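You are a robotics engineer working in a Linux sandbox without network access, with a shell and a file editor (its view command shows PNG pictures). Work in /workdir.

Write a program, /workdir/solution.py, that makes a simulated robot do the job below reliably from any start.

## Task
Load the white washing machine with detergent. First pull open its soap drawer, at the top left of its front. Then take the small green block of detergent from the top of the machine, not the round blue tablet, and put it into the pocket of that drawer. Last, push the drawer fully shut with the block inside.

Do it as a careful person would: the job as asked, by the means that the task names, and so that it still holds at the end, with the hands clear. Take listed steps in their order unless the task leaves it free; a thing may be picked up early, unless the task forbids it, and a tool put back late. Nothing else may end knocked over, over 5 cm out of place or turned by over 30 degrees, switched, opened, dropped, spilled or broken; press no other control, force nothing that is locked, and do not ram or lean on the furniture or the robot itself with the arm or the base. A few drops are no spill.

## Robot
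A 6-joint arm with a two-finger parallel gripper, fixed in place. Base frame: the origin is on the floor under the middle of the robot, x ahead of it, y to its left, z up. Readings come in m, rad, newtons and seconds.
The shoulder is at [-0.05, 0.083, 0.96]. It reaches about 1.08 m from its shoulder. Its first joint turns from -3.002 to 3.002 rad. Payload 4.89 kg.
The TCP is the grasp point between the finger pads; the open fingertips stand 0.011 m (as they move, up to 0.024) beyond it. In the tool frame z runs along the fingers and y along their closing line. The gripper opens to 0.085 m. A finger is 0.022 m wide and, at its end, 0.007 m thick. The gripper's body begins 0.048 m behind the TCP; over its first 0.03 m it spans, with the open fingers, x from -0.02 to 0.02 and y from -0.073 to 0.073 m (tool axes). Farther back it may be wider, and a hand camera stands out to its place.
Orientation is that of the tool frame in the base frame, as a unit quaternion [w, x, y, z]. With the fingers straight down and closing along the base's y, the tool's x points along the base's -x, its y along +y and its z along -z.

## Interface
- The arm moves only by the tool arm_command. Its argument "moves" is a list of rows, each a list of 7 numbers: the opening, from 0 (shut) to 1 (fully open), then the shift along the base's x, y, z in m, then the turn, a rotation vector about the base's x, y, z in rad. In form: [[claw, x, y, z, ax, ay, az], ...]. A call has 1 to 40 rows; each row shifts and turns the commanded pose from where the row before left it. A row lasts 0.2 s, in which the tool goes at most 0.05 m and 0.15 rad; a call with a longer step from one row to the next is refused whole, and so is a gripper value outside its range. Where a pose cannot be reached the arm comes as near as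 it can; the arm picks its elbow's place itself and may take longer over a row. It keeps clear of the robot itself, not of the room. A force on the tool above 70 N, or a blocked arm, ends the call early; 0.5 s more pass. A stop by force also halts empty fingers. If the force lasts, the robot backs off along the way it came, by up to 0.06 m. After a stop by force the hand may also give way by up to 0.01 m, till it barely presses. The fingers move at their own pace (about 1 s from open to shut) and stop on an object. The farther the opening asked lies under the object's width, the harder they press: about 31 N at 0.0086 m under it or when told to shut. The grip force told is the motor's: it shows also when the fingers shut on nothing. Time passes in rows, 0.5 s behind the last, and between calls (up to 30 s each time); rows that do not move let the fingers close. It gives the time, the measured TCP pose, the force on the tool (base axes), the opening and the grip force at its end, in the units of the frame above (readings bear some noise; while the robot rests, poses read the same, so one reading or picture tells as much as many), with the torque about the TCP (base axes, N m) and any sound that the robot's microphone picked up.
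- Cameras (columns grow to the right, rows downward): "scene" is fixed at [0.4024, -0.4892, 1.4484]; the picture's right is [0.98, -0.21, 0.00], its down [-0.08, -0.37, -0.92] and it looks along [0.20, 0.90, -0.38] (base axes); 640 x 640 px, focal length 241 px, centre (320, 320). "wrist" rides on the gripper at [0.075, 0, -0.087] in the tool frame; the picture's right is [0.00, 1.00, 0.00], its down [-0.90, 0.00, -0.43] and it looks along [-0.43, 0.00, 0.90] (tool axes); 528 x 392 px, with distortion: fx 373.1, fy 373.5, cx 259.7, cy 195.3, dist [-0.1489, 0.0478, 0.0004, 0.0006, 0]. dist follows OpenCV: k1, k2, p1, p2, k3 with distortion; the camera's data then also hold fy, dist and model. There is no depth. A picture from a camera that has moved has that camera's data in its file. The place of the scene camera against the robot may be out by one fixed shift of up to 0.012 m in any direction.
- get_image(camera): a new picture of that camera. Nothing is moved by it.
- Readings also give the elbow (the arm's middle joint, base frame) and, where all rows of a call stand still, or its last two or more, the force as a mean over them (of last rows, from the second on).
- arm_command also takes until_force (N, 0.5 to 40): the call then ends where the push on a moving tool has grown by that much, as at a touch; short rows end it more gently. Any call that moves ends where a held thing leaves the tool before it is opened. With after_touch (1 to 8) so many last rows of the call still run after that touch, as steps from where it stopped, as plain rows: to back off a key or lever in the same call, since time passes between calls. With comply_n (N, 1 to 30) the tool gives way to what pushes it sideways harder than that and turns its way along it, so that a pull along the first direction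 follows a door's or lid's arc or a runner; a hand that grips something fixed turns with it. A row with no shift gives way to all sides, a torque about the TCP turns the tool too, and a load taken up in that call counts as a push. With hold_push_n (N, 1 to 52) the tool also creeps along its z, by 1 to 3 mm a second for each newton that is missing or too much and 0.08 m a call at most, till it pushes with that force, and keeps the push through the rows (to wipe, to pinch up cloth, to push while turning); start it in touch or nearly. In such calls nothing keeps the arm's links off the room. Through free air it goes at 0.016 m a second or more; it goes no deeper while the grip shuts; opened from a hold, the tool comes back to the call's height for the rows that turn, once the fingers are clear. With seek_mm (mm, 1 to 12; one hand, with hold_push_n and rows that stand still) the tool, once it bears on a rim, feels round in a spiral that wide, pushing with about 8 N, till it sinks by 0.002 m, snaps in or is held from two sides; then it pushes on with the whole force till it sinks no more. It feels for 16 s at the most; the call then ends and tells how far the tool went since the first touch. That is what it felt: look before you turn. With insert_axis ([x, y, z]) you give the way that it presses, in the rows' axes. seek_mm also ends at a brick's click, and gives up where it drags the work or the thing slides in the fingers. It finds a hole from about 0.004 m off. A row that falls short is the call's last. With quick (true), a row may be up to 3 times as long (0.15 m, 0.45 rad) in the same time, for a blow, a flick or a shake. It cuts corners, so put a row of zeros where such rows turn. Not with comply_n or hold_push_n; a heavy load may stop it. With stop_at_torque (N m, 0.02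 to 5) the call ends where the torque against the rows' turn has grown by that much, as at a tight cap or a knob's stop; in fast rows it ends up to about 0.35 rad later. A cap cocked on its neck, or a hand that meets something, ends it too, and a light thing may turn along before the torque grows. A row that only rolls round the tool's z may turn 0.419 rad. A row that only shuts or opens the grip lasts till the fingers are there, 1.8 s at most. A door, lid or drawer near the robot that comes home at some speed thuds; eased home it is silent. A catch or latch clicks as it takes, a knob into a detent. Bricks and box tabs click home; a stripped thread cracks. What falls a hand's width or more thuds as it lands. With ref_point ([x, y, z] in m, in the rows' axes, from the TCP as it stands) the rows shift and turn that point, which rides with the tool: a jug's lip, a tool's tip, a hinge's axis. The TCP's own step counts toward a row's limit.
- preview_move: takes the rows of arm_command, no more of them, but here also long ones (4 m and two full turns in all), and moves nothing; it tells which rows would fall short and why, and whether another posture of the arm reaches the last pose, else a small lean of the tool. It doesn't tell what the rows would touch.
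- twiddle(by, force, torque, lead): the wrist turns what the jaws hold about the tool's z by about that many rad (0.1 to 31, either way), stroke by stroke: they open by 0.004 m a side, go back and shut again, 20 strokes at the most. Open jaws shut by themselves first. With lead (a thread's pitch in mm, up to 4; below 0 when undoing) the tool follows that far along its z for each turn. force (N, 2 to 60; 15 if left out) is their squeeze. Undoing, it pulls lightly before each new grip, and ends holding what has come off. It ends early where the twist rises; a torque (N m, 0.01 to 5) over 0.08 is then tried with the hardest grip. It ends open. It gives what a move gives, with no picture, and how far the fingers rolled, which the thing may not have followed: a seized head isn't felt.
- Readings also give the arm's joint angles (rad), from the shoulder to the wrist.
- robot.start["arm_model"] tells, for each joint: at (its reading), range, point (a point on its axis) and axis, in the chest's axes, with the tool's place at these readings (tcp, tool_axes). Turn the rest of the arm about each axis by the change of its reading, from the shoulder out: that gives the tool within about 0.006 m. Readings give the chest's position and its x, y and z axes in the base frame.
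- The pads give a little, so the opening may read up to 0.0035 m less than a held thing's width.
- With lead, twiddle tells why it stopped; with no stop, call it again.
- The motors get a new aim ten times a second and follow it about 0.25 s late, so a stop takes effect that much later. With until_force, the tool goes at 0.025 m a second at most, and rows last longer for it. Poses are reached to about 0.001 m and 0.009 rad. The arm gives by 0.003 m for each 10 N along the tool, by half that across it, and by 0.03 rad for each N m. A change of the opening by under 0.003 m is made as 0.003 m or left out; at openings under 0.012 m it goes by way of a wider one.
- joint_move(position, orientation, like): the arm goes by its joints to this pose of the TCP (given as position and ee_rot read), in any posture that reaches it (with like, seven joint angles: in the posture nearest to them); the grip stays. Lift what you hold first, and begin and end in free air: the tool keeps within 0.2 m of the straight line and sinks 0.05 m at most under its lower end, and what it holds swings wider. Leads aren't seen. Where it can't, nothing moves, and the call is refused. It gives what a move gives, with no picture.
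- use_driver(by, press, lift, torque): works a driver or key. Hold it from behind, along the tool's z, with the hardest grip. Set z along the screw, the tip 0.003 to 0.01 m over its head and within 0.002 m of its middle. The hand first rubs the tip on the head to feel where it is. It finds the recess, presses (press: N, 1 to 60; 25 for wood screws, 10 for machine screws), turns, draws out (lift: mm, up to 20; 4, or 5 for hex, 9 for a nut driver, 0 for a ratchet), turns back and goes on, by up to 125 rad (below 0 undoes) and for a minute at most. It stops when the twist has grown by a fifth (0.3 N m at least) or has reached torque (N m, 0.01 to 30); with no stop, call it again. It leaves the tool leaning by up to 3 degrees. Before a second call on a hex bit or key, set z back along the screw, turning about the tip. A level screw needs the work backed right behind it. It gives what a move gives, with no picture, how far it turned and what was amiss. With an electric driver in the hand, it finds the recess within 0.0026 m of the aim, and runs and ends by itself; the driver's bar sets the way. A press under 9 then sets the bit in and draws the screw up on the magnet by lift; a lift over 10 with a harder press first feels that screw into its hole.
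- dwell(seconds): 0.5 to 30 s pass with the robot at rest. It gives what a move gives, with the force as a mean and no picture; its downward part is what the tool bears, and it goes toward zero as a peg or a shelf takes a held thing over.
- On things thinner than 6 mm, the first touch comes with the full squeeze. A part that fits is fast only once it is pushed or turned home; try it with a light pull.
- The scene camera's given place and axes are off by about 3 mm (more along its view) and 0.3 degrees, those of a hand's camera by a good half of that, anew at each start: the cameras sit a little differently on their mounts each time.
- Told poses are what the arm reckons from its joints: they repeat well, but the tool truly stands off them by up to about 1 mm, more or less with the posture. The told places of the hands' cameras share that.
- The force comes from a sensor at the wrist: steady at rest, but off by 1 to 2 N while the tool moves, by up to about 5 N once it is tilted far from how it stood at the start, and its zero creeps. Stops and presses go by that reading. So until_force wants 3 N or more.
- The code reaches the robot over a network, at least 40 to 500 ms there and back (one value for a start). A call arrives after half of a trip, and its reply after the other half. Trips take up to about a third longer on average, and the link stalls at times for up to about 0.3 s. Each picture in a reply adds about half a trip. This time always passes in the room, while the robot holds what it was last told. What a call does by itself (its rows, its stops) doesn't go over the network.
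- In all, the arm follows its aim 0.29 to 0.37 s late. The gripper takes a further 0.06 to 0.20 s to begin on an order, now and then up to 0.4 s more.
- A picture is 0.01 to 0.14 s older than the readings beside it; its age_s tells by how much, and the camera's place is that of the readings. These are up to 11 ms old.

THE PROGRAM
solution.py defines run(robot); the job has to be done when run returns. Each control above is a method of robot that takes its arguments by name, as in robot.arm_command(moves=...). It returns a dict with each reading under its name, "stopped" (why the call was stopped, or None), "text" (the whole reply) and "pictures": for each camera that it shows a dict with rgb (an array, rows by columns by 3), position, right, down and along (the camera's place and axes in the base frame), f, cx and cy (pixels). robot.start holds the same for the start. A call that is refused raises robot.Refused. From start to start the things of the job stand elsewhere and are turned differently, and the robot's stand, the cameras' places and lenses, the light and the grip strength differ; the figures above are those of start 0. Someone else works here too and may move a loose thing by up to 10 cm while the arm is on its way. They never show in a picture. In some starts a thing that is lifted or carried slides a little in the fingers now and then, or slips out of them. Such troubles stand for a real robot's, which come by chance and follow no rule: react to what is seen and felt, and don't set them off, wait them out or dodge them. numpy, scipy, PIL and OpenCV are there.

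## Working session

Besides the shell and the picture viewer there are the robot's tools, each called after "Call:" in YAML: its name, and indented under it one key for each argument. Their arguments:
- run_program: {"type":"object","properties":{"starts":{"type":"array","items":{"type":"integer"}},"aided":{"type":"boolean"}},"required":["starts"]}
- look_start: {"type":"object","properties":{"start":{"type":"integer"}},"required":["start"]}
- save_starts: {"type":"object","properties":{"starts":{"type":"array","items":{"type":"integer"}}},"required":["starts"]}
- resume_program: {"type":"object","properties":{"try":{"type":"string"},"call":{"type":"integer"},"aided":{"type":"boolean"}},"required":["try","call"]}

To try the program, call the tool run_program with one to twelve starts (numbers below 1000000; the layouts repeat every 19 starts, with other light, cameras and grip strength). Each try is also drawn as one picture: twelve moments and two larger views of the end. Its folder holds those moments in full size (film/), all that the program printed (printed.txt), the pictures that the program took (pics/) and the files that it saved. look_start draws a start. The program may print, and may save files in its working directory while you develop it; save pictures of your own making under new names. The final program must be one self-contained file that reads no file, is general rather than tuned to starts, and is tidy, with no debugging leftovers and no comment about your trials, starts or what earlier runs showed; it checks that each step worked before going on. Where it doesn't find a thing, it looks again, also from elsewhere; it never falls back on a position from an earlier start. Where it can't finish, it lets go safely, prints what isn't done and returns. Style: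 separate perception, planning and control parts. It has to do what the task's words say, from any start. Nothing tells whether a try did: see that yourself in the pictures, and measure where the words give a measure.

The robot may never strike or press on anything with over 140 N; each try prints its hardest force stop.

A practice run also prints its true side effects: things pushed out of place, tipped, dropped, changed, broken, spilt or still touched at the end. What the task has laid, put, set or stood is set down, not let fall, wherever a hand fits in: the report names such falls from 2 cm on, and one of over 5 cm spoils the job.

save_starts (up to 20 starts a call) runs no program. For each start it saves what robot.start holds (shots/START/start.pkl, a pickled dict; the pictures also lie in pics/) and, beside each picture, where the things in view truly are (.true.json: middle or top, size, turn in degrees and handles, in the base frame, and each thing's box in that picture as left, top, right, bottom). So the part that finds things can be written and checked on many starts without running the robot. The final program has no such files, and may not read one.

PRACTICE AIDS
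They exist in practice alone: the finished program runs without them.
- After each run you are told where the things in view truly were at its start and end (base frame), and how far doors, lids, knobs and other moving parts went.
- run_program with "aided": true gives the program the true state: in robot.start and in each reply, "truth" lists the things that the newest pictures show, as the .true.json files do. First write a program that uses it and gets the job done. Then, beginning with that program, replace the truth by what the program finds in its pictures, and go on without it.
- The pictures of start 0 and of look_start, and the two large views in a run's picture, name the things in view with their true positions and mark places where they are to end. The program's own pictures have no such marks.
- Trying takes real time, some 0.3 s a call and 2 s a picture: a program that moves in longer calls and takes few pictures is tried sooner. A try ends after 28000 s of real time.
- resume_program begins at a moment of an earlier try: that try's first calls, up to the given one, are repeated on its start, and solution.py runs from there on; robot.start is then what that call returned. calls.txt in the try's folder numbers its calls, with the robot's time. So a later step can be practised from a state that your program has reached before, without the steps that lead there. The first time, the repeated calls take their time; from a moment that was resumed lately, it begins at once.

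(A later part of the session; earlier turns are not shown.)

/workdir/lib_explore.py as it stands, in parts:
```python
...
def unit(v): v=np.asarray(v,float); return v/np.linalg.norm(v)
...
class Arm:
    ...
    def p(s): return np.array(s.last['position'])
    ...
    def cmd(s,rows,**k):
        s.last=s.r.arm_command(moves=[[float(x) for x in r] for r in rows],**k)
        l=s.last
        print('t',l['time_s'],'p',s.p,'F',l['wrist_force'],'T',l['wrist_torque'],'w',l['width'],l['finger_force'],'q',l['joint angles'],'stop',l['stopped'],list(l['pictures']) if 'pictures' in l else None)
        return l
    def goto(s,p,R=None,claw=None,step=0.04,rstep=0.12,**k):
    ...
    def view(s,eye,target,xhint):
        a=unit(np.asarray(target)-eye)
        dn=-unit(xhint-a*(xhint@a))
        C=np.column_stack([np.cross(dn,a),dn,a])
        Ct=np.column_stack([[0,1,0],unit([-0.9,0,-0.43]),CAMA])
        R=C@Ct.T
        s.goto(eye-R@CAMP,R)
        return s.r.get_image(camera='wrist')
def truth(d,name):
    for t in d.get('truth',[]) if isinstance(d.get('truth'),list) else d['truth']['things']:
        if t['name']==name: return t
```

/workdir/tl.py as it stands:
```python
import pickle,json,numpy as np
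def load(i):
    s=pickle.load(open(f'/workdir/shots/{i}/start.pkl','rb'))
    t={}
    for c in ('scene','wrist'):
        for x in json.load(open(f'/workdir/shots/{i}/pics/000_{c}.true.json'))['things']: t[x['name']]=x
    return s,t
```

Call:
run_program:
  starts: [0]
  aided: true

```text
start 0: the program ran to its end; ended at 20 s after 14 calls; force stops 0; side effects: none; picture: runs/003_start0/film.png
truly, at the start (base frame, m): washing machine soap drawer middle [0.489, 0.794, 0.77], slid to 0.0 (shut 0.0, open 0.2); laundry tablet middle [0.48, 0.793, 0.857], turned -14.0 degrees; washing machine program dial middle [0.552, 0.601, 0.776], turned to 0.0 degrees (shut 0.0, open 315.0)
truly, at the end (base frame, m): washing machine soap drawer middle [0.489, 0.794, 0.77], slid to 0.0 (shut 0.0, open 0.2); washing machine program dial middle [0.552, 0.601, 0.776], turned to 0.0 degrees (shut 0.0, open 315.0); used red cloth middle [0.568, 0.887, 0.862], its own corners [[0.529, 0.823, 0.851], [0.59, 0.804, 0.856], [0.646, 0.844, 0.851], [0.494, 0.862, 0.851]], 38% lying open; salt lid middle [-0.051, 0.673, 0.668], turned to -0.0 degrees (shut 0.0, open 85.0); washing machine door middle [0.563, 0.602, 0.442], turned to 0.0 degrees (shut 0.0, open 92.0); washing machine power button middle [0.667, 0.498, 0.76], slid to -0.0 (shut 0.0, open 0.002); used yellow cloth middle [0.725, 0.774, 0.859], its own corners [[0.703, 0.826, 0.851], [0.745, 0.826, 0.857], [0.772, 0.863, 0.852], [0.638, 0.835, 0.853]], 43% lying open
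truly, parts that move: washing machine soap drawer slides from 0 (shut) to 200 (open) mm: 0 at the start, 0 to 0 on the way, 0 at the end; washing machine program dial turns from 0 (shut) to 315 (open) degrees: 0 at the start, 0 to 0 on the way, 0 at the end; washing machine power button slides from 0 (shut) to 2 (open) mm: -0 at the start, -0 to -0 on the way, -0 at the end; washing machine door turns from 0 (shut) to 92 (open) degrees: 0 at the start, 0 to 0 on the way, 0 at the end; salt lid turns from 0 (shut) to 85 (open) degrees: -0 at the start, -0 to -0 on the way, -0 at the end
[{'name': 'washing machine soap drawer', 'centre': [0.489, 0.794, 0.77], 'handles': [[0.412, 0.723, 0.751]], 'moves': 'slides', 'axis': [-0.71, -0.71, 0.0], 'now': 0.0, 'shut_open': [0.0, 0.2]}, {'name': 'laundry tablet', 'centre': [0.48, 0.793, 0.857], 'size': [0.036, 0.026, 0.015], 'yaw': -14.0, 'tilt': 0, 'foot_top_z': [0.85, 0.865]}, {'name': 'washing machine program dial', 'centre': [0.552, 0.601, 0.776], 'handles': [[0.551, 0.6, 0.776]], 'moves': 'turns', 'axis': [0.71, 0.71, 0.0], 'pivot': [0.559, 0.609, 0.776], 'now': 0.0, 'shut_open': [0.0, 315.0]}]
t 2.2 p [0.4449 0.4722 1.1376] F [0.2, 0.2, 0.3] T [-0.04, 0.06, -0.02] w 0.0853 0.0 q [0.651, 0.098, 0.0, 1.571, 1.937, 1.538, -0.133] stop None []
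taken
dict_keys(['stopped', 'text', 'taken', 'truth', 'pictures'])
time_s: 2.2
position: [0.4449, 0.4722, 1.1376]
ee_rot: [0.125, -0.381, 0.915, 0.051]
wrist_force: [0.2, 0.2, 0.3]
wrist_torque: [-0.04, 0.06, -0.02]
width: 0.0853
finger_force: 0.0
joint angles: [0.651, 0.098, 0.0, 1.571, 1.937, 1.538, -0.133]
elbow: [0.0891, 0.0309, 1.383]
joints allow a turn about the tool's z of: [3.142, -2.793]
chest position: [0.0001, 0.0001, 0.96]
chest axes: [[1.0, -0.0001, 0.0], [0.0001, 1.0, 0.0], [0.0, 0.0, 1.0]]
t 5.2 p [0.3826 0.6943 1.0014] F [0.1, 0.2, -0.2] T [-0.03, -0.01, 0.02] w 0.0853 0.0 q [0.951, 0.785, 0.0, 0.798, 1.422, 1.543, 0.166] stop None []
t 7.6 p [0.3413 0.6513 0.8946] F [0.2, -0.3, 0.6] T [0.05, 0.06, -0.01] w 0.0853 0.0 q [0.998, 0.529, 0.0, 1.689, 2.548, 1.642, 0.202] stop None []
t 12.1 p [0.3561 0.6253 0.7507] F [0.0, -0.8, 1.5] T [-0.25, 0.05, -0.13] w 0.0853 0.1 q [0.773, 1.375, 0.0, 1.728, 4.676, 1.114, 1.571] stop None []
t 14.0 p [0.3591 0.6279 0.7387] F [0.2, -1.1, 1.7] T [-0.28, 0.04, -0.1] w 0.0853 0.1 q [0.773, 1.463, 0.0, 1.614, 4.76, 1.114, 1.569] stop None []
t 17.6 p [0.3043 0.6726 0.7458] F [1.1, -1.1, 2.5] T [-0.14, 0.29, 0.1] w 0.0853 0.0 q [1.255, 1.433, 0.0, 1.419, 4.44, 2.278, 1.557] stop stopped in row 7: the arm was blocked (forearm on something outside); the commanded pose is now the measured one []
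t 19.5 p [0.3061 0.6764 0.7439] F [1.7, -1.9, 2.7] T [-0.12, 0.29, 0.24] w 0.0853 0.0 q [1.269, 1.445, 0.0, 1.374, 4.405, 2.334, 1.555] stop stopped in row 2: the arm was blocked (forearm on something outside); the commanded pose is now the measured one []
```

```bash
cd /workdir; ls runs/003_start0 runs/003_start0/pics; cat > mont.py <<'E'
import sys,numpy as np
from PIL import Image
def mont(L,nc,fn,sc=1):
    L=[np.array(Image.open(a).convert('RGB')) if isinstance(a,str) else a for a in L]
    h=max(a.shape[0] for a in L);w=max(a.shape[1] for a in L)
    nr=(len(L)+nc-1)//nc
    M=np.zeros((nr*h,nc*w,3),np.uint8)
    for i,a in enumerate(L): M[i//nc*h:i//nc*h+a.shape[0],i%nc*w:i%nc*w+a.shape[1]]=a
    im=Image.fromarray(M)
    if sc!=1: im=im.resize((int(im.width*sc),int(im.height*sc)),Image.LANCZOS)
    im.save(fn)
if __name__=='__main__': mont(sys.argv[3:],int(sys.argv[1]),'/workdir/m.png',float(sys.argv[2]))
E
python3 mont.py 3 1 $(ls runs/003_start0/pics/*wrist.png | tail -7 | head -6)
```

```text
runs/003_start0:
calls.txt
film
film.png
pics
printed.txt
solution.py

runs/003_start0/pics:
000_scene.json
000_scene.png
000_wrist.json
000_wrist.png
002_wrist.json
002_wrist.png
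005_wrist.json
005_wrist.png
007_wrist.json
007_wrist.png
010_wrist.json
010_wrist.png
012_wrist.json
012_wrist.png
015_wrist.json
015_wrist.png
017_wrist.json
017_wrist.png
```

View /workdir/m.png

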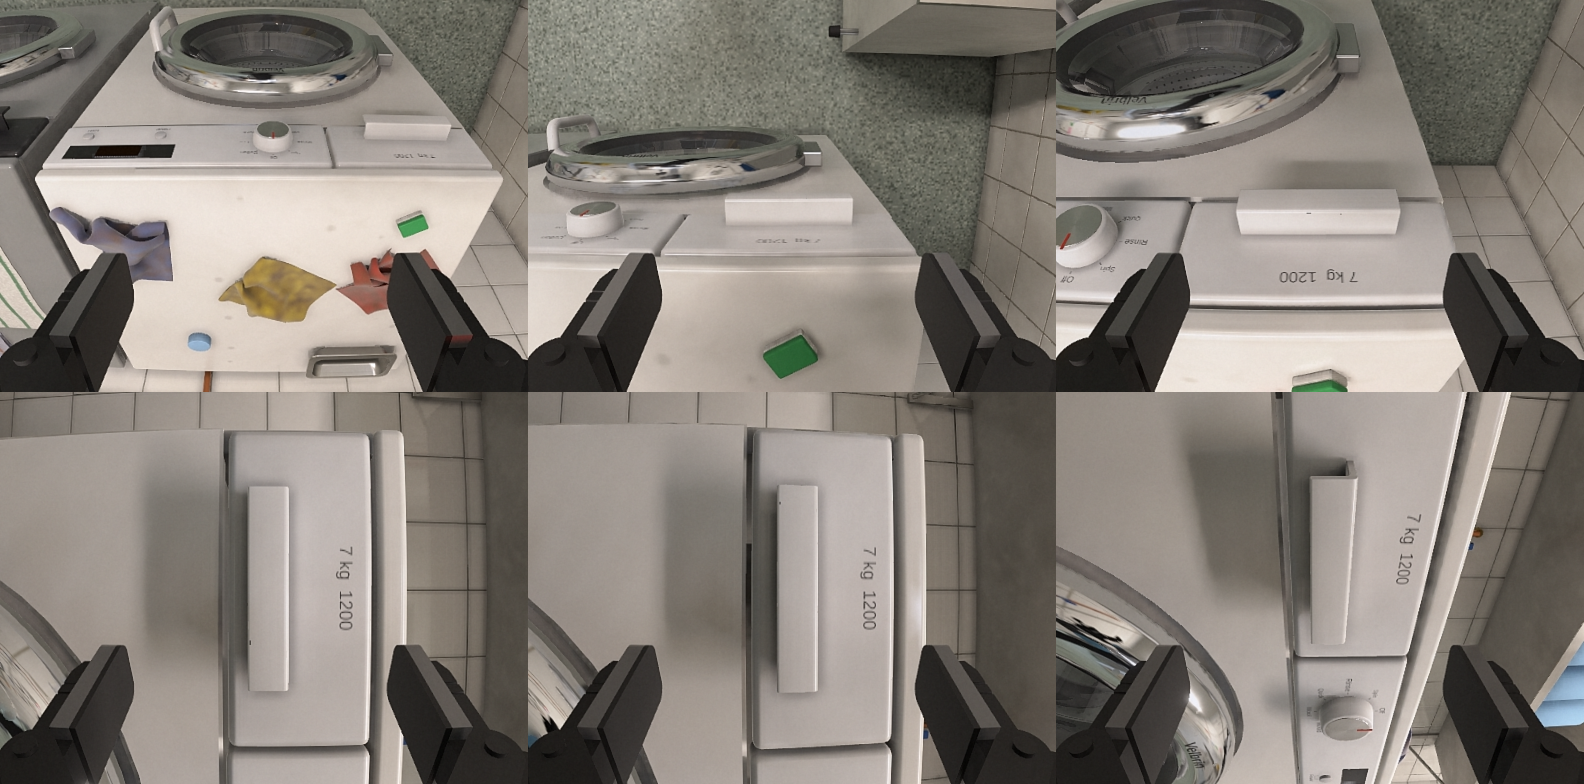

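```bash
cd /workdir; cat > geo.py <<'E'
import json,numpy as np,cv2
from PIL import Image
np.set_printoptions(precision=4,suppress=True,linewidth=200)
def loadpic(p):
    c=json.load(open(p.replace('.png','.json')))
    c={k:(np.array(v) if isinstance(v,list) else v) for k,v in c.items()}
    c['rgb']=np.array(Image.open(p).convert('RGB')); return c
def proj(c,P):
    P=np.asarray(P,float); d=P-c['position']
    x=d@c['right'];y=d@c['down'];z=d@c['along']; x=x/z;y=y/z
    if 'dist' in c:
        k1,k2,p1,p2,k3=c['dist'];r2=x*x+y*y;g=1+k1*r2+k2*r2**2+k3*r2**3
        x,y=x*g+2*p1*x*y+p2*(r2+2*x*x),y*g+p1*(r2+2*y*y)+2*p2*x*y
    return np.stack([c['cx']+c['f']*x,c['cy']+c.get('fy',c['f'])*y],-1)
def ray(c,uv):
    K=np.array([[c['f'],0,c['cx']],[0,c.get('fy',c['f']),c['cy']],[0,0,1.]])
    q=cv2.undistortPoints(np.array(uv,float).reshape(-1,1,2),K,np.array(c.get('dist',[0.]*5),float)).reshape(-1,2)
    d=q[:,:1]*c['right']+q[:,1:]*c['down']+c['along']; return (d/np.linalg.norm(d,axis=1)[:,None]).squeeze()
def tri(obs):
    A=np.zeros((3,3));b=np.zeros(3)
    for c,uv in obs:
        d=ray(c,uv);M=np.eye(3)-np.outer(d,d);A+=M;b+=M@c['position']
    X=np.linalg.solve(A,b); return X,[np.round(proj(c,X)-uv,1) for c,uv in obs]
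def ortho(c,o,ex,ey,xr,yr,res):
    xs=np.arange(xr[0],xr[1],res);ys=np.arange(yr[1],yr[0],-res)
    P=o+xs[None,:,None]*ex+ys[:,None,None]*ey
    uv=proj(c,P).astype(np.float32)
    return cv2.remap(c['rgb'],uv[...,0],uv[...,1],cv2.INTER_CUBIC)
E
python3 -c "
from geo import *
C={i:loadpic(f'runs/003_start0/pics/{i:03d}_wrist.png') for i in (2,5,7,10,12,15)}
h=np.array([0.412,0.723,0.751]);n=np.array([1,1,0])/2**.5;r=np.array([1,-1,0])/2**.5
def M(o):
    X,e=tri([(C[i],uv) for i,uv in o]); return np.array([(X-h)@r,(X-h)@n,X[2]]),e
print('handle front top left',M([(5,(325,199)),(7,(343,205)),(10,(288,95)),(15,(301,86))]))
print('handle front top right',M([(5,(197,198)),(7,(181,208)),(10,(288,298)),(15,(290,251))]))
print('handle front bot left',M([(7,(339,190)),(10,(249,95)),(15,(254,85))]))
print('handle front bot right',M([(7,(184,191)),(10,(248,299)),(15,(255,252))]))
print('handle back top left',M([(5,(324,223)),(7,(340,233)),(15,(298,68))]))
print('top corner left',M([(2,(502,175)),(10,(403,40))]))
print('drawer face top right',M([(2,(334,167)),(5,(133,254)),(7,(123,302)),(10,(368,352)),(15,(350,264))]))
print('drawer face bot right',M([(2,(329,127)),(5,(159,215)),(7,(137,202)),(10,(230,352)),(15,(240,264))]))
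print('drawer face bot left',M([(2,(462,127)),(7,(385,202)),(10,(230,41))]))
print('drawer face top left',M([(2,(490,167)),(10,(368,42))]))
print('display',M([(2,(62,158)),(2,(62,158))][:1]+[(2,(62,158))]) if 0 else '')
im=Image.fromarray(C[15]['rgb'][50:130,220:340]).resize((840,560),Image.BICUBIC);im.save('m.png')
"
```

```text
handle front top left (array([-0.0604, -0.0018,  0.7669]), [array([-0.9, -1.5]), array([0.3, 3.3]), array([-1.5, -1.8]), array([-0.6,  0.7])])
handle front top right (array([ 0.0588, -0.0023,  0.7678]), [array([-0.3, -0.6]), array([-1. ,  0.8]), array([-0. , -1.9]), array([-0.6,  0.2])])
handle front bot left (array([-0.0604,  0.0012,  0.7444]), [array([-0.8, -0.2]), array([-0.6, -0.6]), array([ 1.2, -0.7])])
handle front bot right (array([0.0609, 0.0007, 0.7444]), [array([-1.6, -1.5]), array([ 0.3, -0.7]), array([ 0.7, -1.7])])
handle back top left (array([-0.0613,  0.0234,  0.7685]), [array([0. , 0.4]), array([-0.4, -0.9]), array([ 0.9, -0.6])])
top corner left (array([-0.1056,  0.0222,  0.8482]), [array([-0.1,  0. ]), array([ 0. , -0.1])])
drawer face top right (array([0.1046, 0.0293, 0.8249]), [array([ 2.3, -0.5]), array([-0.3, -0. ]), array([-11.9,  -2.8]), array([-1.5, -4.3]), array([ 0.7, -4.6])])
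drawer face bot right (array([0.1048, 0.0264, 0.7324]), [array([-2.5, -0.3]), array([ 1.4, -0.9]), array([ 1.6, -0.6]), array([ 1.6, -0.9]), array([ 1.2, -0.8])])
drawer face bot left (array([-0.1041,  0.0246,  0.7316]), [array([1.2, 1.4]), array([-2.7, -2.8]), array([ 0.6, -0.8])])
drawer face top left (array([-0.104 ,  0.027 ,  0.8246]), [array([ 1. , -0.1]), array([-0.7,  1.7])])
display 
```

View /workdir/m.png

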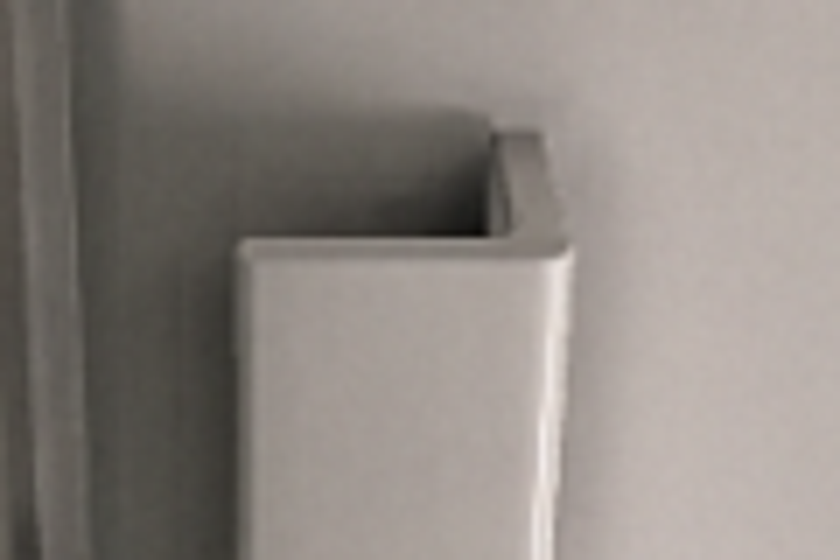

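```bash
cd /workdir; cat > kin.py <<'E'
from tl import *
from scipy.spatial.transform import Rotation as Rot
from scipy.optimize import least_squares
np.set_printoptions(precision=3,suppress=True,linewidth=200)
s0,_=load(0); am=s0['arm_model']; Z=np.array([0,0,1.])
def fk(q):
    R=np.eye(3);t=np.zeros(3);pts=[]
    for i in range(7):
        a=np.array(am['axis'][i]);p=np.array(am['point'][i])
        pts.append(R@p+t+[0,0,.96])
        Ri=Rot.from_rotvec(a*(q[i]-am['at'][i])).as_matrix()
        t=t+R@(p-Ri@p);R=R@Ri
    return R@am['tcp']+t+[0,0,.96],R@np.array(am['tool_axes']).T,pts
def ik(p,R,q0):
    def f(q):
        a,b,_=fk(q);return np.r_[a-p,0.3*Rot.from_matrix(b@R.T).as_rotvec(),q[2]]
    r=least_squares(f,q0);return r.x,np.linalg.norm(r.fun)
def frame(z,x):
    z=z/np.linalg.norm(z); x=x-z*(x@z);x/=np.linalg.norm(x); return np.column_stack([x,np.cross(z,x),z])
E
python3 -c "
from kin import *
for i in (0,1,8,14,18):
    s,t=load(i);d=t['washing machine soap drawer']
    h=np.array(d['handles'][0]);a=np.array(d['axis']);a/=np.linalg.norm(a);n=-a;r=np.cross(n,Z)
    for th in (0,15,25,35):
      for flip in (0,1):
        if flip and th>15: continue
        o=''
        for pull in (0,0.22):
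            R=frame(n*np.cos(np.radians(th))-Z*np.sin(np.radians(th)),-r)
            q,e=ik(h-n*pull+Z*.005,R,[np.arctan2(h[1],h[0])-.3,1.,0,1.8,4 if not flip else 1,1.3*(1-2*flip),1.5*(1-2*flip)])
            w=fk(q)[2][4]-h
            o+=f' {q} e{e:.3f} w1 {np.array([w@r,w@n,w[2]+h[2]])}'
        print(i,th,flip,o)
"
```

```text
0 0 0  [ 1.021  1.428 -0.     1.337  4.335  1.807  1.571] e0.000 w1 [ 0.124 -0.212  0.656] [ 1.163  1.368 -0.     1.883  4.821  1.948  1.571] e0.000 w1 [ 0.118 -0.415  0.656]
0 0 1  [ 1.021  1.002 -0.     1.584  1.015 -1.806 -1.571] e0.000 w1 [ 0.124 -0.212  0.856] [ 1.163  0.84   0.     2.155  1.424 -1.948 -1.571] e0.000 w1 [ 0.118 -0.415  0.856]
0 15 0  [ 1.018  1.265 -0.     1.51   4.076  1.795  1.632] e0.000 w1 [ 0.13  -0.23   0.722] [ 1.155  1.205 -0.     2.05   4.545  1.927  1.671] e0.000 w1 [ 0.128 -0.434  0.723]
0 15 1  [ 1.018  0.938  0.     1.491  0.589 -1.795 -1.51 ] e0.000 w1 [ 0.118 -0.179  0.915] [ 1.155  0.705 -0.     2.092  0.946 -1.927 -1.471] e0.000 w1 [ 0.109 -0.382  0.915]
0 25 0  [ 1.012  1.162 -0.     1.58   3.866  1.776  1.668] e0.000 w1 [ 0.134 -0.233  0.768] [ 1.142  1.081 -0.     2.131  4.321  1.892  1.727] e0.000 w1 [ 0.135 -0.437  0.769]
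0 35 0  [1.004 1.069 0.    1.611 3.629 1.75  1.698] e0.000 w1 [ 0.137 -0.228  0.814] [ 1.124  0.952 -0.     2.18   4.064  1.846  1.77 ] e0.000 w1 [ 0.14  -0.432  0.815]
1 0 0  [1.154 1.548 0.    0.95  4.069 1.939 1.571] e0.000 w1 [ 0.119 -0.196  0.656] [ 1.322  1.376 -0.     1.593  4.54   2.107  1.571] e0.000 w1 [ 0.109 -0.397  0.656]
1 0 1  [ 1.154  1.142  0.     1.227  0.798 -1.939 -1.571] e0.000 w1 [ 0.119 -0.196  0.856] [ 1.322  0.915  0.     1.842  1.186 -2.107 -1.571] e0.000 w1 [ 0.109 -0.397  0.856]
1 15 0  [1.149 1.37  0.    1.166 3.827 1.922 1.669] e0.000 w1 [ 0.129 -0.214  0.723] [1.314 1.21  0.    1.771 4.251 2.079 1.721] e0.000 w1 [ 0.125 -0.415  0.723]
1 15 1  [ 1.149  1.109 -0.     1.103  0.362 -1.922 -1.473] e0.000 w1 [ 0.109 -0.163  0.915] [ 1.313  0.828 -0.     1.758  0.715 -2.079 -1.421] e0.000 w1 [ 0.095 -0.364  0.914]
1 25 0  [1.142 1.268 0.    1.248 3.625 1.892 1.727] e0.000 w1 [ 0.135 -0.217  0.769] [ 1.299  1.095 -0.     1.852  4.026  2.032  1.805] e0.000 w1 [ 0.134 -0.418  0.77 ]
1 35 0  [1.131 1.183 0.    1.284 3.398 1.852 1.775] e0.000 w1 [ 0.14  -0.211  0.815] [ 1.279  0.983 -0.     1.899  3.782  1.969  1.87 ] e0.000 w1 [ 0.141 -0.413  0.817]
8 0 0  [1.217 1.438 0.    1.298 4.307 2.002 1.571] e0.000 w1 [ 0.115 -0.189  0.656] [1.448 1.362 0.    1.774 4.707 2.233 1.571] e0.000 w1 [ 0.1   -0.384  0.656]
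8 0 1  [ 1.217  1.016  0.     1.546  0.991 -2.002 -1.571] e0.000 w1 [ 0.115 -0.189  0.856] [ 1.448  0.863  0.     2.034  1.326 -2.233 -1.571] e0.000 w1 [ 0.1   -0.384  0.856]
8 15 0  [1.211 1.271 0.    1.482 4.038 1.981 1.688] e0.000 w1 [ 0.127 -0.207  0.723] [ 1.436  1.195 -0.     1.958  4.399  2.195  1.765] e0.000 w1 [ 0.12  -0.402  0.724]
8 15 1  [ 1.211  0.957  0.     1.447  0.548 -1.981 -1.454] e0.000 w1 [ 0.104 -0.156  0.915] [ 1.436  0.754 -0.     1.957  0.816 -2.195 -1.376] e0.000 w1 [ 0.082 -0.351  0.913]
8 25 0  [ 1.201  1.165 -0.     1.56   3.824  1.945  1.755] e0.000 w1 [ 0.135 -0.21   0.769] [1.416 1.071 0.    2.048 4.167 2.134 1.87 ] e0.000 w1 [ 0.132 -0.405  0.772]
8 35 0  [ 1.187  1.07  -0.     1.598  3.589  1.897  1.81 ] e0.000 w1 [ 0.141 -0.204  0.815] [ 1.388  0.945 -0.     2.105  3.916  2.053  1.947] e0.000 w1 [ 0.141 -0.4    0.819]
14 0 0  [1.044 1.393 0.    1.489 4.453 1.83  1.571] e0.000 w1 [ 0.123 -0.21   0.656] [1.22  1.383 0.    1.972 4.926 2.005 1.571] e0.000 w1 [ 0.115 -0.409  0.656]
14 0 1  [ 1.044  0.949 -0.     1.735  1.113 -1.829 -1.571] e0.000 w1 [ 0.123 -0.21   0.856] [ 1.219  0.828  0.     2.259  1.516 -2.005 -1.571] e0.000 w1 [ 0.115 -0.409  0.856]
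14 15 0  [1.04  1.231 0.    1.656 4.188 1.817 1.638] e0.000 w1 [ 0.13  -0.228  0.722] [ 1.209  1.223 -0.     2.143  4.65   1.979  1.687] e0.000 w1 [ 0.127 -0.427  0.723]
14 15 1  [ 1.04   0.87  -0.     1.651  0.68  -1.817 -1.503] e0.000 w1 [ 0.116 -0.176  0.915] [ 1.209  0.672  0.     2.2    1.016 -1.979 -1.455] e0.000 w1 [ 0.104 -0.376  0.915]
14 25 0  [ 1.033  1.124 -0.     1.726  3.973  1.795  1.677] e0.000 w1 [ 0.134 -0.23   0.768] [1.193 1.095 0.    2.23  4.426 1.938 1.751] e0.000 w1 [ 0.135 -0.431  0.769]
14 35 0  [ 1.024  1.024 -0.     1.761  3.731  1.766  1.71 ] e0.000 w1 [ 0.137 -0.225  0.814] [1.17  0.956 0.    2.286 4.166 1.883 1.799] e0.000 w1 [ 0.14  -0.426  0.815]
18 0 0  [ 0.029  1.401 -0.     1.451  4.423  2.385  1.571] e0.000 w1 [ 0.087 -0.15   0.656] [ 0.404  1.368 -0.     1.659  4.598  2.761  1.571] e0.000 w1 [ 0.047 -0.344  0.656]
18 0 1  [ 0.029  0.962  0.     1.696  1.088 -2.385 -1.571] e0.000 w1 [ 0.087 -0.15   0.856] [ 0.404  0.895 -0.     1.91   1.234 -2.761 -1.571] e0.000 w1 [ 0.047 -0.344  0.856]
18 15 0  [0.017 1.224 0.    1.661 4.088 2.339 1.833] e0.000 w1 [ 0.114 -0.167  0.725] [ 0.388  1.164 -0.     1.94   4.069  2.669  2.123] e0.000 w1 [ 0.102 -0.359  0.736]
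18 15 1  [ 0.017  0.901  0.     1.589  0.551 -2.339 -1.309] e0.000 w1 [ 0.062 -0.117  0.912] [ 0.388  0.855 -0.     1.756  0.435 -2.669 -1.018] e0.000 w1 [-0.003 -0.315  0.901]
18 25 0  [-0.002  1.103 -0.     1.759  3.85   2.265  1.969] e0.000 w1 [ 0.129 -0.169  0.775] [0.359 1.018 0.    2.053 3.797 2.541 2.321] e0.000 w1 [ 0.121 -0.355  0.792]
18 35 0  [-0.028  0.991  0.     1.815  3.61   2.168  2.067] e0.000 w1 [ 0.14  -0.161  0.823] [0.319 0.886 0.    2.117 3.573 2.391 2.421] e0.000 w1 [ 0.132 -0.343  0.841]
```

```bash
cd /workdir; cat lib_explore.py > solution.py; cat >> solution.py <<'E'
def run(robot):
    a=Arm(robot)
    d=truth(robot.start,'washing machine soap drawer')
    h=np.array(d['handles'][0]); h[2]=0; n=-unit(d['axis']); r=np.cross(n,Z)
    P=lambda x,y,z: h+r*x+n*y+Z*z
    th=np.radians(20)
    R=frame(n*np.cos(th)-Z*np.sin(th),-r)
    a.goto(P(0,-0.12,0.95),frame(n-Z,-r))
    a.goto(P(0,-0.06,0.7625),R,claw=0.6)
    robot.get_image(camera='wrist')
    a.goto(P(0,0.01,0.7625),R,step=0.005,until_force=5)
    print((a.p-h)@n)
    a.goto(a.p-n*0.003)
    print((a.p-h)@n)
    a.cmd([[0,0,0,0,0,0,0]]); a.claw=0
    robot.get_image(camera='wrist')
    for k in [0.003]*4+[0.01]*2+[0.04]*4+[0.005]*4:
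        l=a.cmd([[0,*(-n*k/2),0,0,0]]*2)
        t=truth(l,'washing machine soap drawer')
        print('   y',(a.p-h)@n,'Fn',np.array(l['wrist_force'])@n,t and t['now'],l['text'].split('\n')[-1] if 'sound' not in l['text'] else l['text'])
        if abs(np.array(l['wrist_force'])@n)>20: break
    robot.get_image(camera='wrist')
    a.cmd([[0.6,0,0,0,0,0,0]]); a.claw=0.6
    a.goto(a.p-n*0.04)
    a.goto(a.p+Z*0.2,frame(n-Z,-r),claw=1)
    a.view(P(0,-0.1,1.05),P(0,-0.08,0.77),-n)
    a.view(P(0,-0.25,1.0),P(0,-0.08,0.77),-n)
    a.view(P(0.12,-0.1,1.0),P(0,-0.08,0.77),-n)
    a.view(P(0,0.0,1.05),P(0,-0.1,0.77),-r)
    a.view(P(-0.1,-0.1,1.02),P(0,-0.08,0.77),-r)
    robot.get_image(camera='scene')
E
```

```text
(no output)
```

Call:
run_program:
  starts: [4]
  aided: true

```text
start 4: the program ran to its end; ended at 52 s after 36 calls; force stops 0; side effects: none; picture: runs/004_start4/film.png
truly, at the start (base frame, m): washing machine soap drawer middle [0.489, 0.794, 0.77], slid to 0.0 (shut 0.0, open 0.2); laundry tablet middle [0.652, 0.639, 0.857], turned 14.0 degrees
truly, at the end (base frame, m): washing machine soap drawer middle [0.348, 0.652, 0.77], slid to 0.2 (shut 0.0, open 0.2); washing machine soap drawer inside top [0.333, 0.7, 0.741], turned -45.0 degrees; washing machine program dial middle [0.552, 0.601, 0.776], turned to 0.0 degrees (shut 0.0, open 315.0); used red cloth middle [0.568, 0.887, 0.862], its own corners [[0.529, 0.823, 0.851], [0.59, 0.804, 0.856], [0.646, 0.844, 0.851], [0.494, 0.862, 0.851]], 38% lying open; water softener regen button middle [0.124, 0.64, 0.58], slid to -0.0 (shut 0.0, open 0.004)
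truly, parts that move: washing machine soap drawer slides from 0 (shut) to 200 (open) mm: 0 at the start, 0 to 200 on the way, 200 at the end; washing machine program dial turns from 0 (shut) to 315 (open) degrees: 0 at the start, 0 to 0 on the way, 0 at the end; washing machine power button slides from 0 (shut) to 2 (open) mm: -0 at the start, -0 to -0 on the way, -0 at the end; water softener regen button slides from 0 (shut) to 4 (open) mm: -0 at the start, -0 to -0 on the way, -0 at the end; washing machine door turns from 0 (shut) to 92 (open) degrees: 0 at the start, 0 to 0 on the way, 0 at the end; salt lid turns from 0 (shut) to 85 (open) degrees: -0 at the start, -0 to -0 on the way, -0 at the end
85 26.0 q [1.129, 1.136, 0.0, 2.056, 4.412, 1.894, 1.691] stop None []
   y -0.2000405083976743 Fn 0.14142135623730953 0.1901 chest axes: [[1.0, 0.0, 0.0], [0.0, 1.0, 0.0001], [0.0, -0.0001, 1.0]]
t 25.5 p [0.2673 0.5772 0.7627] F [-0.7, 1.3, 4.0] T [0.49, -0.52, -0.28] w 0.0285 25.7 q [1.134, 1.138, 0.0, 2.066, 4.424, 1.901, 1.693] stop None []
   y -0.20541451993469204 Fn 0.42426406871192857 0.1956 chest axes: [[1.0, 0.0, 0.0], [0.0, 1.0, 0.0001], [0.0, -0.0001, 1.0]]
t 26.7 p [0.2639 0.574  0.7628] F [1.0, 3.8, 2.4] T [0.5, -0.74, -0.35] w 0.0285 25.0 q [1.14, 1.138, 0.0, 2.075, 4.435, 1.904, 1.695] stop None []
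   y -0.21008142469052327 Fn 3.394112549695428 0.2 chest axes: [[1.0, 0.0, 0.0], [0.0, 1.0, 0.0001], [0.0, -0.0001, 1.0]]
t 28.0 p [0.2639 0.5739 0.7627] F [9.5, 12.1, 3.2] T [0.56, -0.76, -0.34] w 0.0285 26.2 q [1.14, 1.14, 0.0, 2.075, 4.438, 1.906, 1.695] stop None []
   y -0.2101521353686419 Fn 15.273506473629427 0.2 chest axes: [[1.0, 0.0, -0.0002], [0.0, 1.0, -0.0001], [0.0002, 0.0001, 1.0]]
t 29.2 p [0.2609 0.5708 0.7634] F [11.7, 15.1, 3.4] T [0.57, -0.85, -0.27] w 0.0266 26.0 q [1.143, 1.14, 0.0, 2.084, 4.449, 1.909, 1.695] stop None []
   y -0.21446548673387986 Fn 18.950461735799475 0.2 chest axes: [[1.0, 0.0, -0.0002], [0.0, 1.0, -0.0001], [0.0002, 0.0001, 1.0]]
t 31.5 p [0.261  0.5708 0.7634] F [-2.4, 1.1, -3.1] T [0.3, -0.43, -0.35] w 0.0514 0.2 q [1.143, 1.141, 0.0, 2.082, 4.452, 1.908, 1.695] stop None []
t 32.7 p [0.2278 0.5384 0.7618] F [-1.7, 1.3, -3.0] T [0.24, -0.38, -0.32] w 0.0514 0.2 q [1.19, 1.147, 0.0, 2.176, 4.524, 1.951, 1.714] stop None []
t 34.7 p [0.2272 0.5378 0.9618] F [-1.0, 1.3, -2.7] T [0.08, -0.28, -0.19] w 0.0851 0.1 q [1.134, 0.206, 0.0, 2.285, 3.245, 1.813, 1.826] stop None []
t 38.7 p [0.3686 0.6785 0.9413] F [0.3, -0.6, 1.4] T [0.11, 0.03, -0.02] w 0.0851 0.0 q [0.946, 0.902, 0.0, 0.723, 1.255, 1.517, 0.147] stop None []
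t 41.0 p [0.2987 0.6095 0.9279] F [0.5, 0.7, -0.6] T [-0.07, 0.05, -0.01] w 0.0851 0.1 q [1.009, 0.4, 0.0, 1.721, 2.307, 1.616, 0.22] stop None []
t 43.8 p [0.418  0.6303 0.9049] F [-0.8, 0.2, 0.9] T [-0.14, -0.18, 0.03] w 0.0851 0.1 q [0.726, 0.82, 0.0, 1.016, 1.398, 1.145, -0.248] stop None []
t 48.0 p [0.4075 0.6749 0.9448] F [-0.8, 0.5, -0.1] T [-0.12, -0.1, 0.06] w 0.0851 0.1 q [0.777, 0.831, 0.0, 0.901, 1.386, 1.127, 1.564] stop None []
t 51.1 p [0.3249 0.6798 0.9279] F [0.4, 0.8, -0.2] T [-0.11, 0.04, 0.01] w 0.0851 0.0 q [0.998, 0.581, 0.0, 1.396, 2.068, 1.522, 1.782] stop None []
```

```bash
cd /workdir; cut -c1-130 runs/004_start4/printed.txt | sed 's/chest axes.*//; s/ q \[.*//' | head -36; python3 mont.py 3 1 $(ls runs/004_start4/pics/*wrist.png | tail -8 | sed 2,3d)
```

```text
t 2.8 p [0.3263 0.6386 0.95  ] F [-1.2, 0.2, -2.4] T [0.18, -0.3, -0.1] w 0.0851 0.0
t 4.7 p [0.37   0.6799 0.7633] F [-2.8, 0.5, -2.8] T [0.28, -0.43, -0.32] w 0.0511 0.0
t 8.6 p [0.4076 0.7178 0.7617] F [-3.1, -0.6, -3.4] T [0.28, -0.4, -0.35] w 0.0511 0.0
-0.006788225099390816
t 9.7 p [0.4066 0.7161 0.7618] F [-2.0, 1.2, -2.8] T [0.24, -0.37, -0.33] w 0.0511 0.0
-0.008697413408594519
t 11.3 p [0.4063 0.7163 0.763 ] F [-0.8, 1.2, -0.6] T [0.41, -0.62, -0.38] w 0.0289 26.0
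t 13.0 p [0.4062 0.7161 0.763 ] F [3.2, 6.2, 0.2] T [0.48, -0.68, -0.31] w 0.0289 25.7
   y -0.008980256121069147 Fn 6.646803743153548 0.0001 
t 14.2 p [0.4017 0.7117 0.763 ] F [-0.3, 0.8, 0.6] T [0.77, -0.93, -0.38] w 0.0289 25.8
   y -0.015273506473629394 Fn 0.35355339059327384 0.0061 
t 15.5 p [0.3996 0.7099 0.7629] F [-1.3, 1.6, 1.2] T [0.39, -0.57, -0.25] w 0.0285 25.7
   y -0.01803122292025694 Fn 0.2121320343559643 0.0089 
t 16.8 p [0.3973 0.7071 0.7629] F [-1.5, 2.1, -0.1] T [0.53, -0.71, -0.33] w 0.0285 25.6
   y -0.021637467504308366 Fn 0.42426406871192857 0.0123 
t 18.0 p [0.3901 0.7004 0.763 ] F [-1.7, 2.1, 2.2] T [0.57, -0.61, -0.16] w 0.0285 26.0
   y -0.031466251762801316 Fn 0.2828427124746191 0.0219 
t 19.3 p [0.3836 0.6934 0.7628] F [-1.3, 1.9, 1.8] T [0.54, -0.65, -0.34] w 0.0285 25.5
   y -0.041012193308819715 Fn 0.42426406871192845 0.0314 
t 20.5 p [0.355  0.6652 0.7631] F [-2.5, 2.0, 1.1] T [0.84, -0.94, -0.43] w 0.0285 26.2
   y -0.08117585848021563 Fn -0.35355339059327373 0.0715 
t 21.7 p [0.3271 0.6368 0.7629] F [-1.3, 1.5, -0.3] T [0.72, -0.85, -0.32] w 0.0285 25.7
   y -0.12098597026101823 Fn 0.1414213562373095 0.1112 
t 23.0 p [0.299  0.6087 0.763 ] F [-1.1, 1.6, -0.8] T [0.8, -0.93, -0.32] w 0.0285 26.0
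   y -0.1607253713637022 Fn 0.3535533905932738 0.1509 
t 24.3 p [0.2711 0.581  0.7626] F [-1.2, 1.4, 0.0] T [0.65, -0.8, -0.27] w 0.0285 26.0
   y -0.2000405083976743 Fn 0.14142135623730953 0.1901 
t 25.5 p [0.2673 0.5772 0.7627] F [-0.7, 1.3, 4.0] T [0.49, -0.52, -0.28] w 0.0285 25.7
   y -0.20541451993469204 Fn 0.42426406871192857 0.1956 
t 26.7 p [0.2639 0.574  0.7628] F [1.0, 3.8, 2.4] T [0.5, -0.74, -0.35] w 0.0285 25.0
   y -0.21008142469052327 Fn 3.394112549695428 0.2 
t 28.0 p [0.2639 0.5739 0.7627] F [9.5, 12.1, 3.2] T [0.56, -0.76, -0.34] w 0.0285 26.2
   y -0.2101521353686419 Fn 15.273506473629427 0.2 
t 29.2 p [0.2609 0.5708 0.7634] F [11.7, 15.1, 3.4] T [0.57, -0.85, -0.27] w 0.0266 26.0
   y -0.21446548673387986 Fn 18.950461735799475 0.2 
t 31.5 p [0.261  0.5708 0.7634] F [-2.4, 1.1, -3.1] T [0.3, -0.43, -0.35] w 0.0514 0.2
```

View /workdir/m.png

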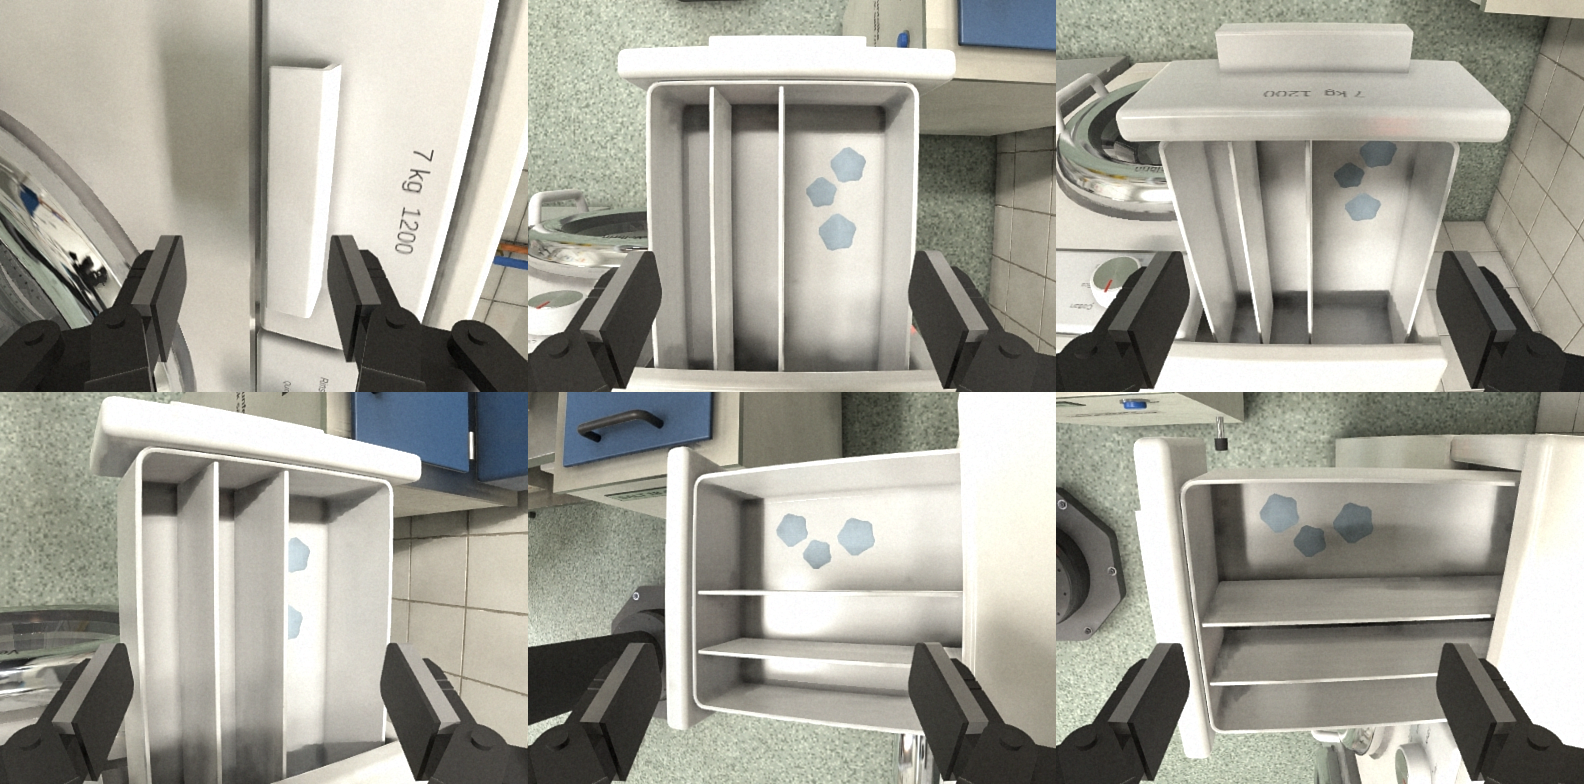

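```bash
cd /workdir; cat runs/004_start4/calls.txt | cut -c1-150| head -8; python3 -c "
from geo import *
import glob
F=sorted(glob.glob('runs/004_start4/pics/*wrist.png'))[-5:]
C=[loadpic(f) for f in F]
h=np.array([0.4117,0.7229,0.751]);n=np.array([1,1,0])/2**.5;r=np.array([1,-1,0])/2**.5
def M(o):
    X,e=tri([(C[i],uv) for i,uv in o]); return np.array([(X-h)@r,(X-h)@n+.2,X[2]]),np.abs(e).max()
print('div1 front top',M([(0,(253,87)),(2,(286,78)),(3,(170,200)),(4,(146,233))]))
print('div2 front top',M([(0,(184,87)),(2,(216,70)),(3,(171,259)),(4,(155,292))]))
print('stain1',M([(0,(320,165)),(3,(263,137)),(4,(223,121))]))
print('stain3',M([(0,(309,232)),(1,(306,207)),(3,(328,144)),(4,(297,130))]))
print('corner front left',M([(0,(388,85)),(2,(391,91)),(3,(168,82)),(4,(127,90))]))
print('corner front right',M([(0,(121,85)),(2,(138,59)),(3,(168,311)),(4,(156,339))]))
print('face top back left',M([(0,(426,80)),(3,(161,57))]))
o=h*[1,1,0]
L=[ortho(C[0],o+[0,0,z],r,n,(-.13,.13),(-.22,.04),.0005) for z in (.741,.805,.825)]
for a in L:
    for x in range(20,520,100): a[::6,x]=(255,0,0)
    for y in range(80,520,100): a[y,::6]=(255,0,0)
Image.fromarray(np.hstack(L)).save('m.png')
"
```

```text
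1 2.8 s arm_command
2 4.7 s arm_command
3 5.0 s get_image
4 8.6 s arm_command
5 9.7 s arm_command
6 11.3 s arm_command
7 11.6 s get_image
8 13.0 s arm_command
div1 front top (array([0.0044, 0.0474, 0.8142]), np.float64(2.1))
div2 front top (array([0.048 , 0.0478, 0.8145]), np.float64(1.3))
stain1 (array([-0.0498,  0.0955,  0.7448]), np.float64(1.6))
stain3 (array([-0.0412,  0.1515,  0.7427]), np.float64(1.7))
corner front left (array([-0.0819,  0.0457,  0.8154]), np.float64(3.3))
corner front right (array([0.0883, 0.0451, 0.8149]), np.float64(4.3))
face top back left (array([-0.1   ,  0.0454,  0.8276]), np.float64(0.7))
```

View /workdir/m.png

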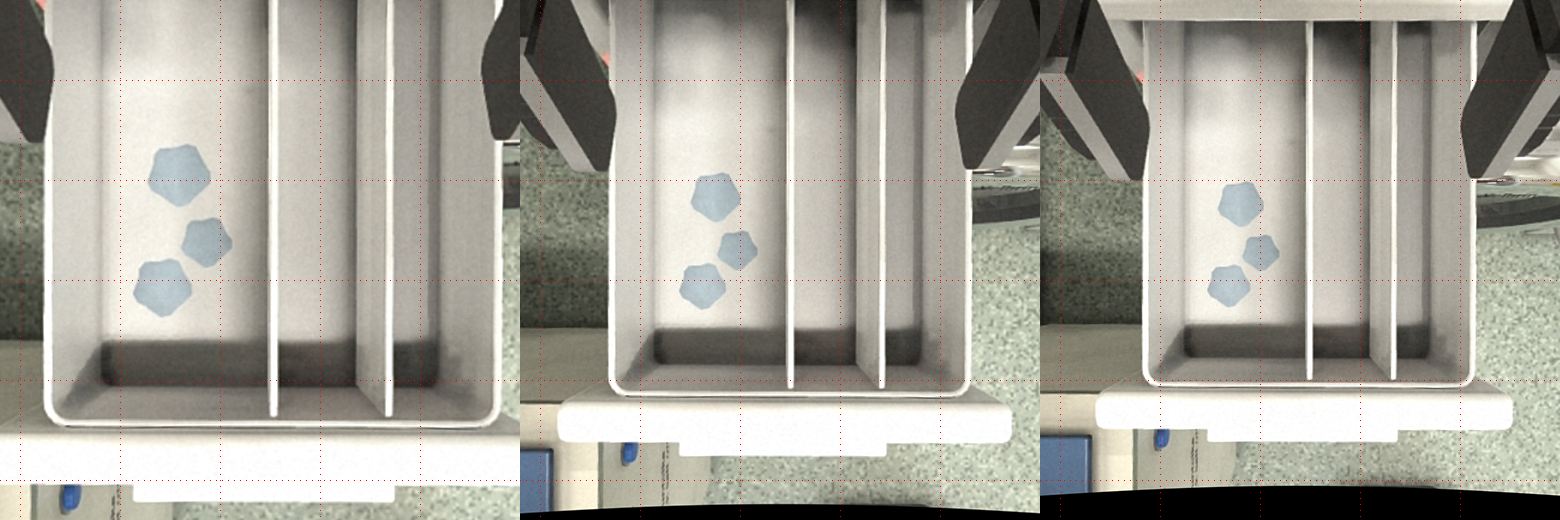

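```bash
cd /workdir; sed -n 3p runs/004_start4/printed.txt; cat > lib2.py <<'E'
import numpy as np
from scipy.spatial.transform import Rotation as Rot
np.set_printoptions(precision=4,suppress=True,linewidth=200)
Z=np.array([0,0,1.])
def unit(v): v=np.asarray(v,float); return v/np.linalg.norm(v)
def quatR(q): return Rot.from_quat([q[1],q[2],q[3],q[0]]).as_matrix()
def frame(z,x):
    z=unit(z); x=unit(x-z*(x@z)); return np.column_stack([x,np.cross(z,x),z])
def rz(a): return Rot.from_rotvec([0,0,a]).as_matrix()
def log(R): return Rot.from_matrix(R).as_rotvec()
def exp(w): return Rot.from_rotvec(w).as_matrix()
CAMP=np.array([0.075,0,-0.087]); CAMA=unit([-0.43,0,0.9]); HOME=np.diag([-1.,1,-1]); AX=np.array([0.06,0,0])
class Arm:
    def __init__(s,robot):
        s.r=robot; s.last=robot.start; s.claw=1.0; s.ap,s.aR=s.p,s.R
    @property
    def p(s): return np.array(s.last['position'])
    @property
    def R(s): return quatR(s.last['ee_rot'])
    @property
    def F(s): return np.array(s.last['wrist_force'])
    def follow(s,poses,**k):
        for i in range(0,len(poses),40):
            rows=[]
            for p,R in poses[i:i+40]:
                rows.append([float(x) for x in (s.claw,*(p-s.ap),*log(R@s.aR.T))]); s.ap,s.aR=p,R
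            l=s.last=s.r.arm_command(moves=rows,**k)
            extra=[x for x in l['text'].split('\n') if x.split(':')[0] not in ('time_s','position','ee_rot','wrist_force','wrist_torque','width','finger_force','joint angles','elbow','chest position','chest axes',"joints allow a turn about the tool's z of")]
            if extra or l['stopped']: print('   !',l['time_s'],extra,l['stopped'],[k for k in l if k not in s.r.start])
            if l['stopped']: s.ap,s.aR=s.p,s.R; break
        return l
    def line(s,p,R=None,step=0.04,**k):
        R=s.aR if R is None else R
        d=p-s.ap;w=log(R@s.aR.T)
        n=int(max(1,np.ceil(np.linalg.norm(d)/step),np.ceil(np.linalg.norm(w)/.12)))
        return s.follow([(s.ap+d*t,exp(w*t)@s.aR) for t in np.arange(1,n+1)/n],**k)
    def swing(s,p,R):
        def enc(p,R):
            d=p-AX;a=np.arctan2(d[1],d[0]);return np.r_[a,np.hypot(d[0],d[1]),p[2],log(rz(-a)@R@HOME.T)]
        def dec(c): return AX+[c[1]*np.cos(c[0]),c[1]*np.sin(c[0]),c[2]],rz(c[0])@exp(c[3:])@HOME
        a,b=enc(s.ap,s.aR),enc(p,R);d=b-a
        n=int(np.ceil(max(1,np.linalg.norm([d[0]*max(a[1],b[1]),d[1],d[2]])/.04,(abs(d[0])+np.linalg.norm(d[3:]))/.13)))
        return s.follow([dec(a+d*t) for t in np.arange(1,n+1)/n])
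    def grip(s,c,**k):
        s.claw=c; return s.follow([(s.ap,s.aR)],**k)
    def view(s,eye,target,xhint):
        a=unit(np.asarray(target)-eye)
        dn=-unit(xhint-a*(xhint@a))
        C=np.column_stack([np.cross(dn,a),dn,a])
        Ct=np.column_stack([[0,1,0],unit([-0.9,0,-0.43]),CAMA])
        R=C@Ct.T
        s.swing(eye-R@CAMP,R)
        return s.r.get_image(camera='wrist')
def truth(d,name):
    for t in d.get('truth',[]):
        if t['name']==name: return t
E
cat lib2.py > solution.py; cat >> solution.py <<'E'
def run(robot):
    a=Arm(robot); rng=np.random.default_rng(int(robot.start['position'][0]*1e4)%1000)
    d=truth(robot.start,'washing machine soap drawer')
    h=np.array(d['handles'][0]); h[2]=0; n=-unit(d['axis']); r=np.cross(n,Z)
    P=lambda x,y,z: h+r*x+n*y+Z*z
    J=lambda s: rng.normal(0,s,3)
    l=a.view(P(0.17,-0.3,1.22)+J(.015),P(0.19,0.05,0.76)+J(.015),-n)
    b=truth(l,'laundry tablet')
    a.view(P(0.03,-0.24,0.97)+J(.003),P(0.03,0.02,0.77)+J(.003),-n)
    th=np.radians(15)
    R=frame(n*np.cos(th)-Z*np.sin(th),-r)
    a.claw=0.6
    a.swing(P(0,-0.08,0.761),R)
    robot.get_image(camera='wrist')
    a.line(P(0,-0.02,0.761))
    a.line(P(0,0.01,0.761),step=0.002,until_force=5)
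    y0=(a.p-h)@n
    a.line(a.ap-n*0.002)
    F0=a.F
    a.grip(0)
    print('touch',round(y0,4),'grip',a.last['width'],a.last['finger_force'],a.F-F0)
    ys=(a.p-h)@n; Fs=[]
    for k in range(14):
        a.line(a.ap-n*0.0007); Fs.append(round(float((a.F-F0)@n),1))
        if ys-(a.p-h)@n>0.003: break
    print('detent',Fs)
    a.line(a.ap-n*0.22,step=0.005,until_force=10)
    print('travel',round(ys-(a.p-h)@n,4),a.F-F0,a.last['joint angles'])
    Fs=[]
    for k in range(6):
        a.line(a.ap-n*0.002); Fs.append((round(float((a.F-F0)@n),1),a.last['width']))
    print('cap',Fs)
    a.grip(0.6)
    a.line(a.ap-n*0.035)
    a.swing(a.ap+Z*0.2+n*0.05,frame(0.5*n-Z,-r))
    a.claw=1
    a.view(P(-0.02,-0.2,1.05),P(-0.02,-0.08,0.78),-n)
    a.view(P(0.17,-0.05,1.22),P(0.19,0.2,0.85),-n)
E
```

```text
t 8.6 p [0.4076 0.7178 0.7617] F [-3.1, -0.6, -3.4] T [0.28, -0.4, -0.35] w 0.0511 0.0 q [1.018, 1.197, 0.0, 1.576, 3.99, 1.787, 1.655] stop stopped in row 13: the force on the tool changed by as much as was asked; the commanded pose now lies on the row's line, as far along as the tool got []
```

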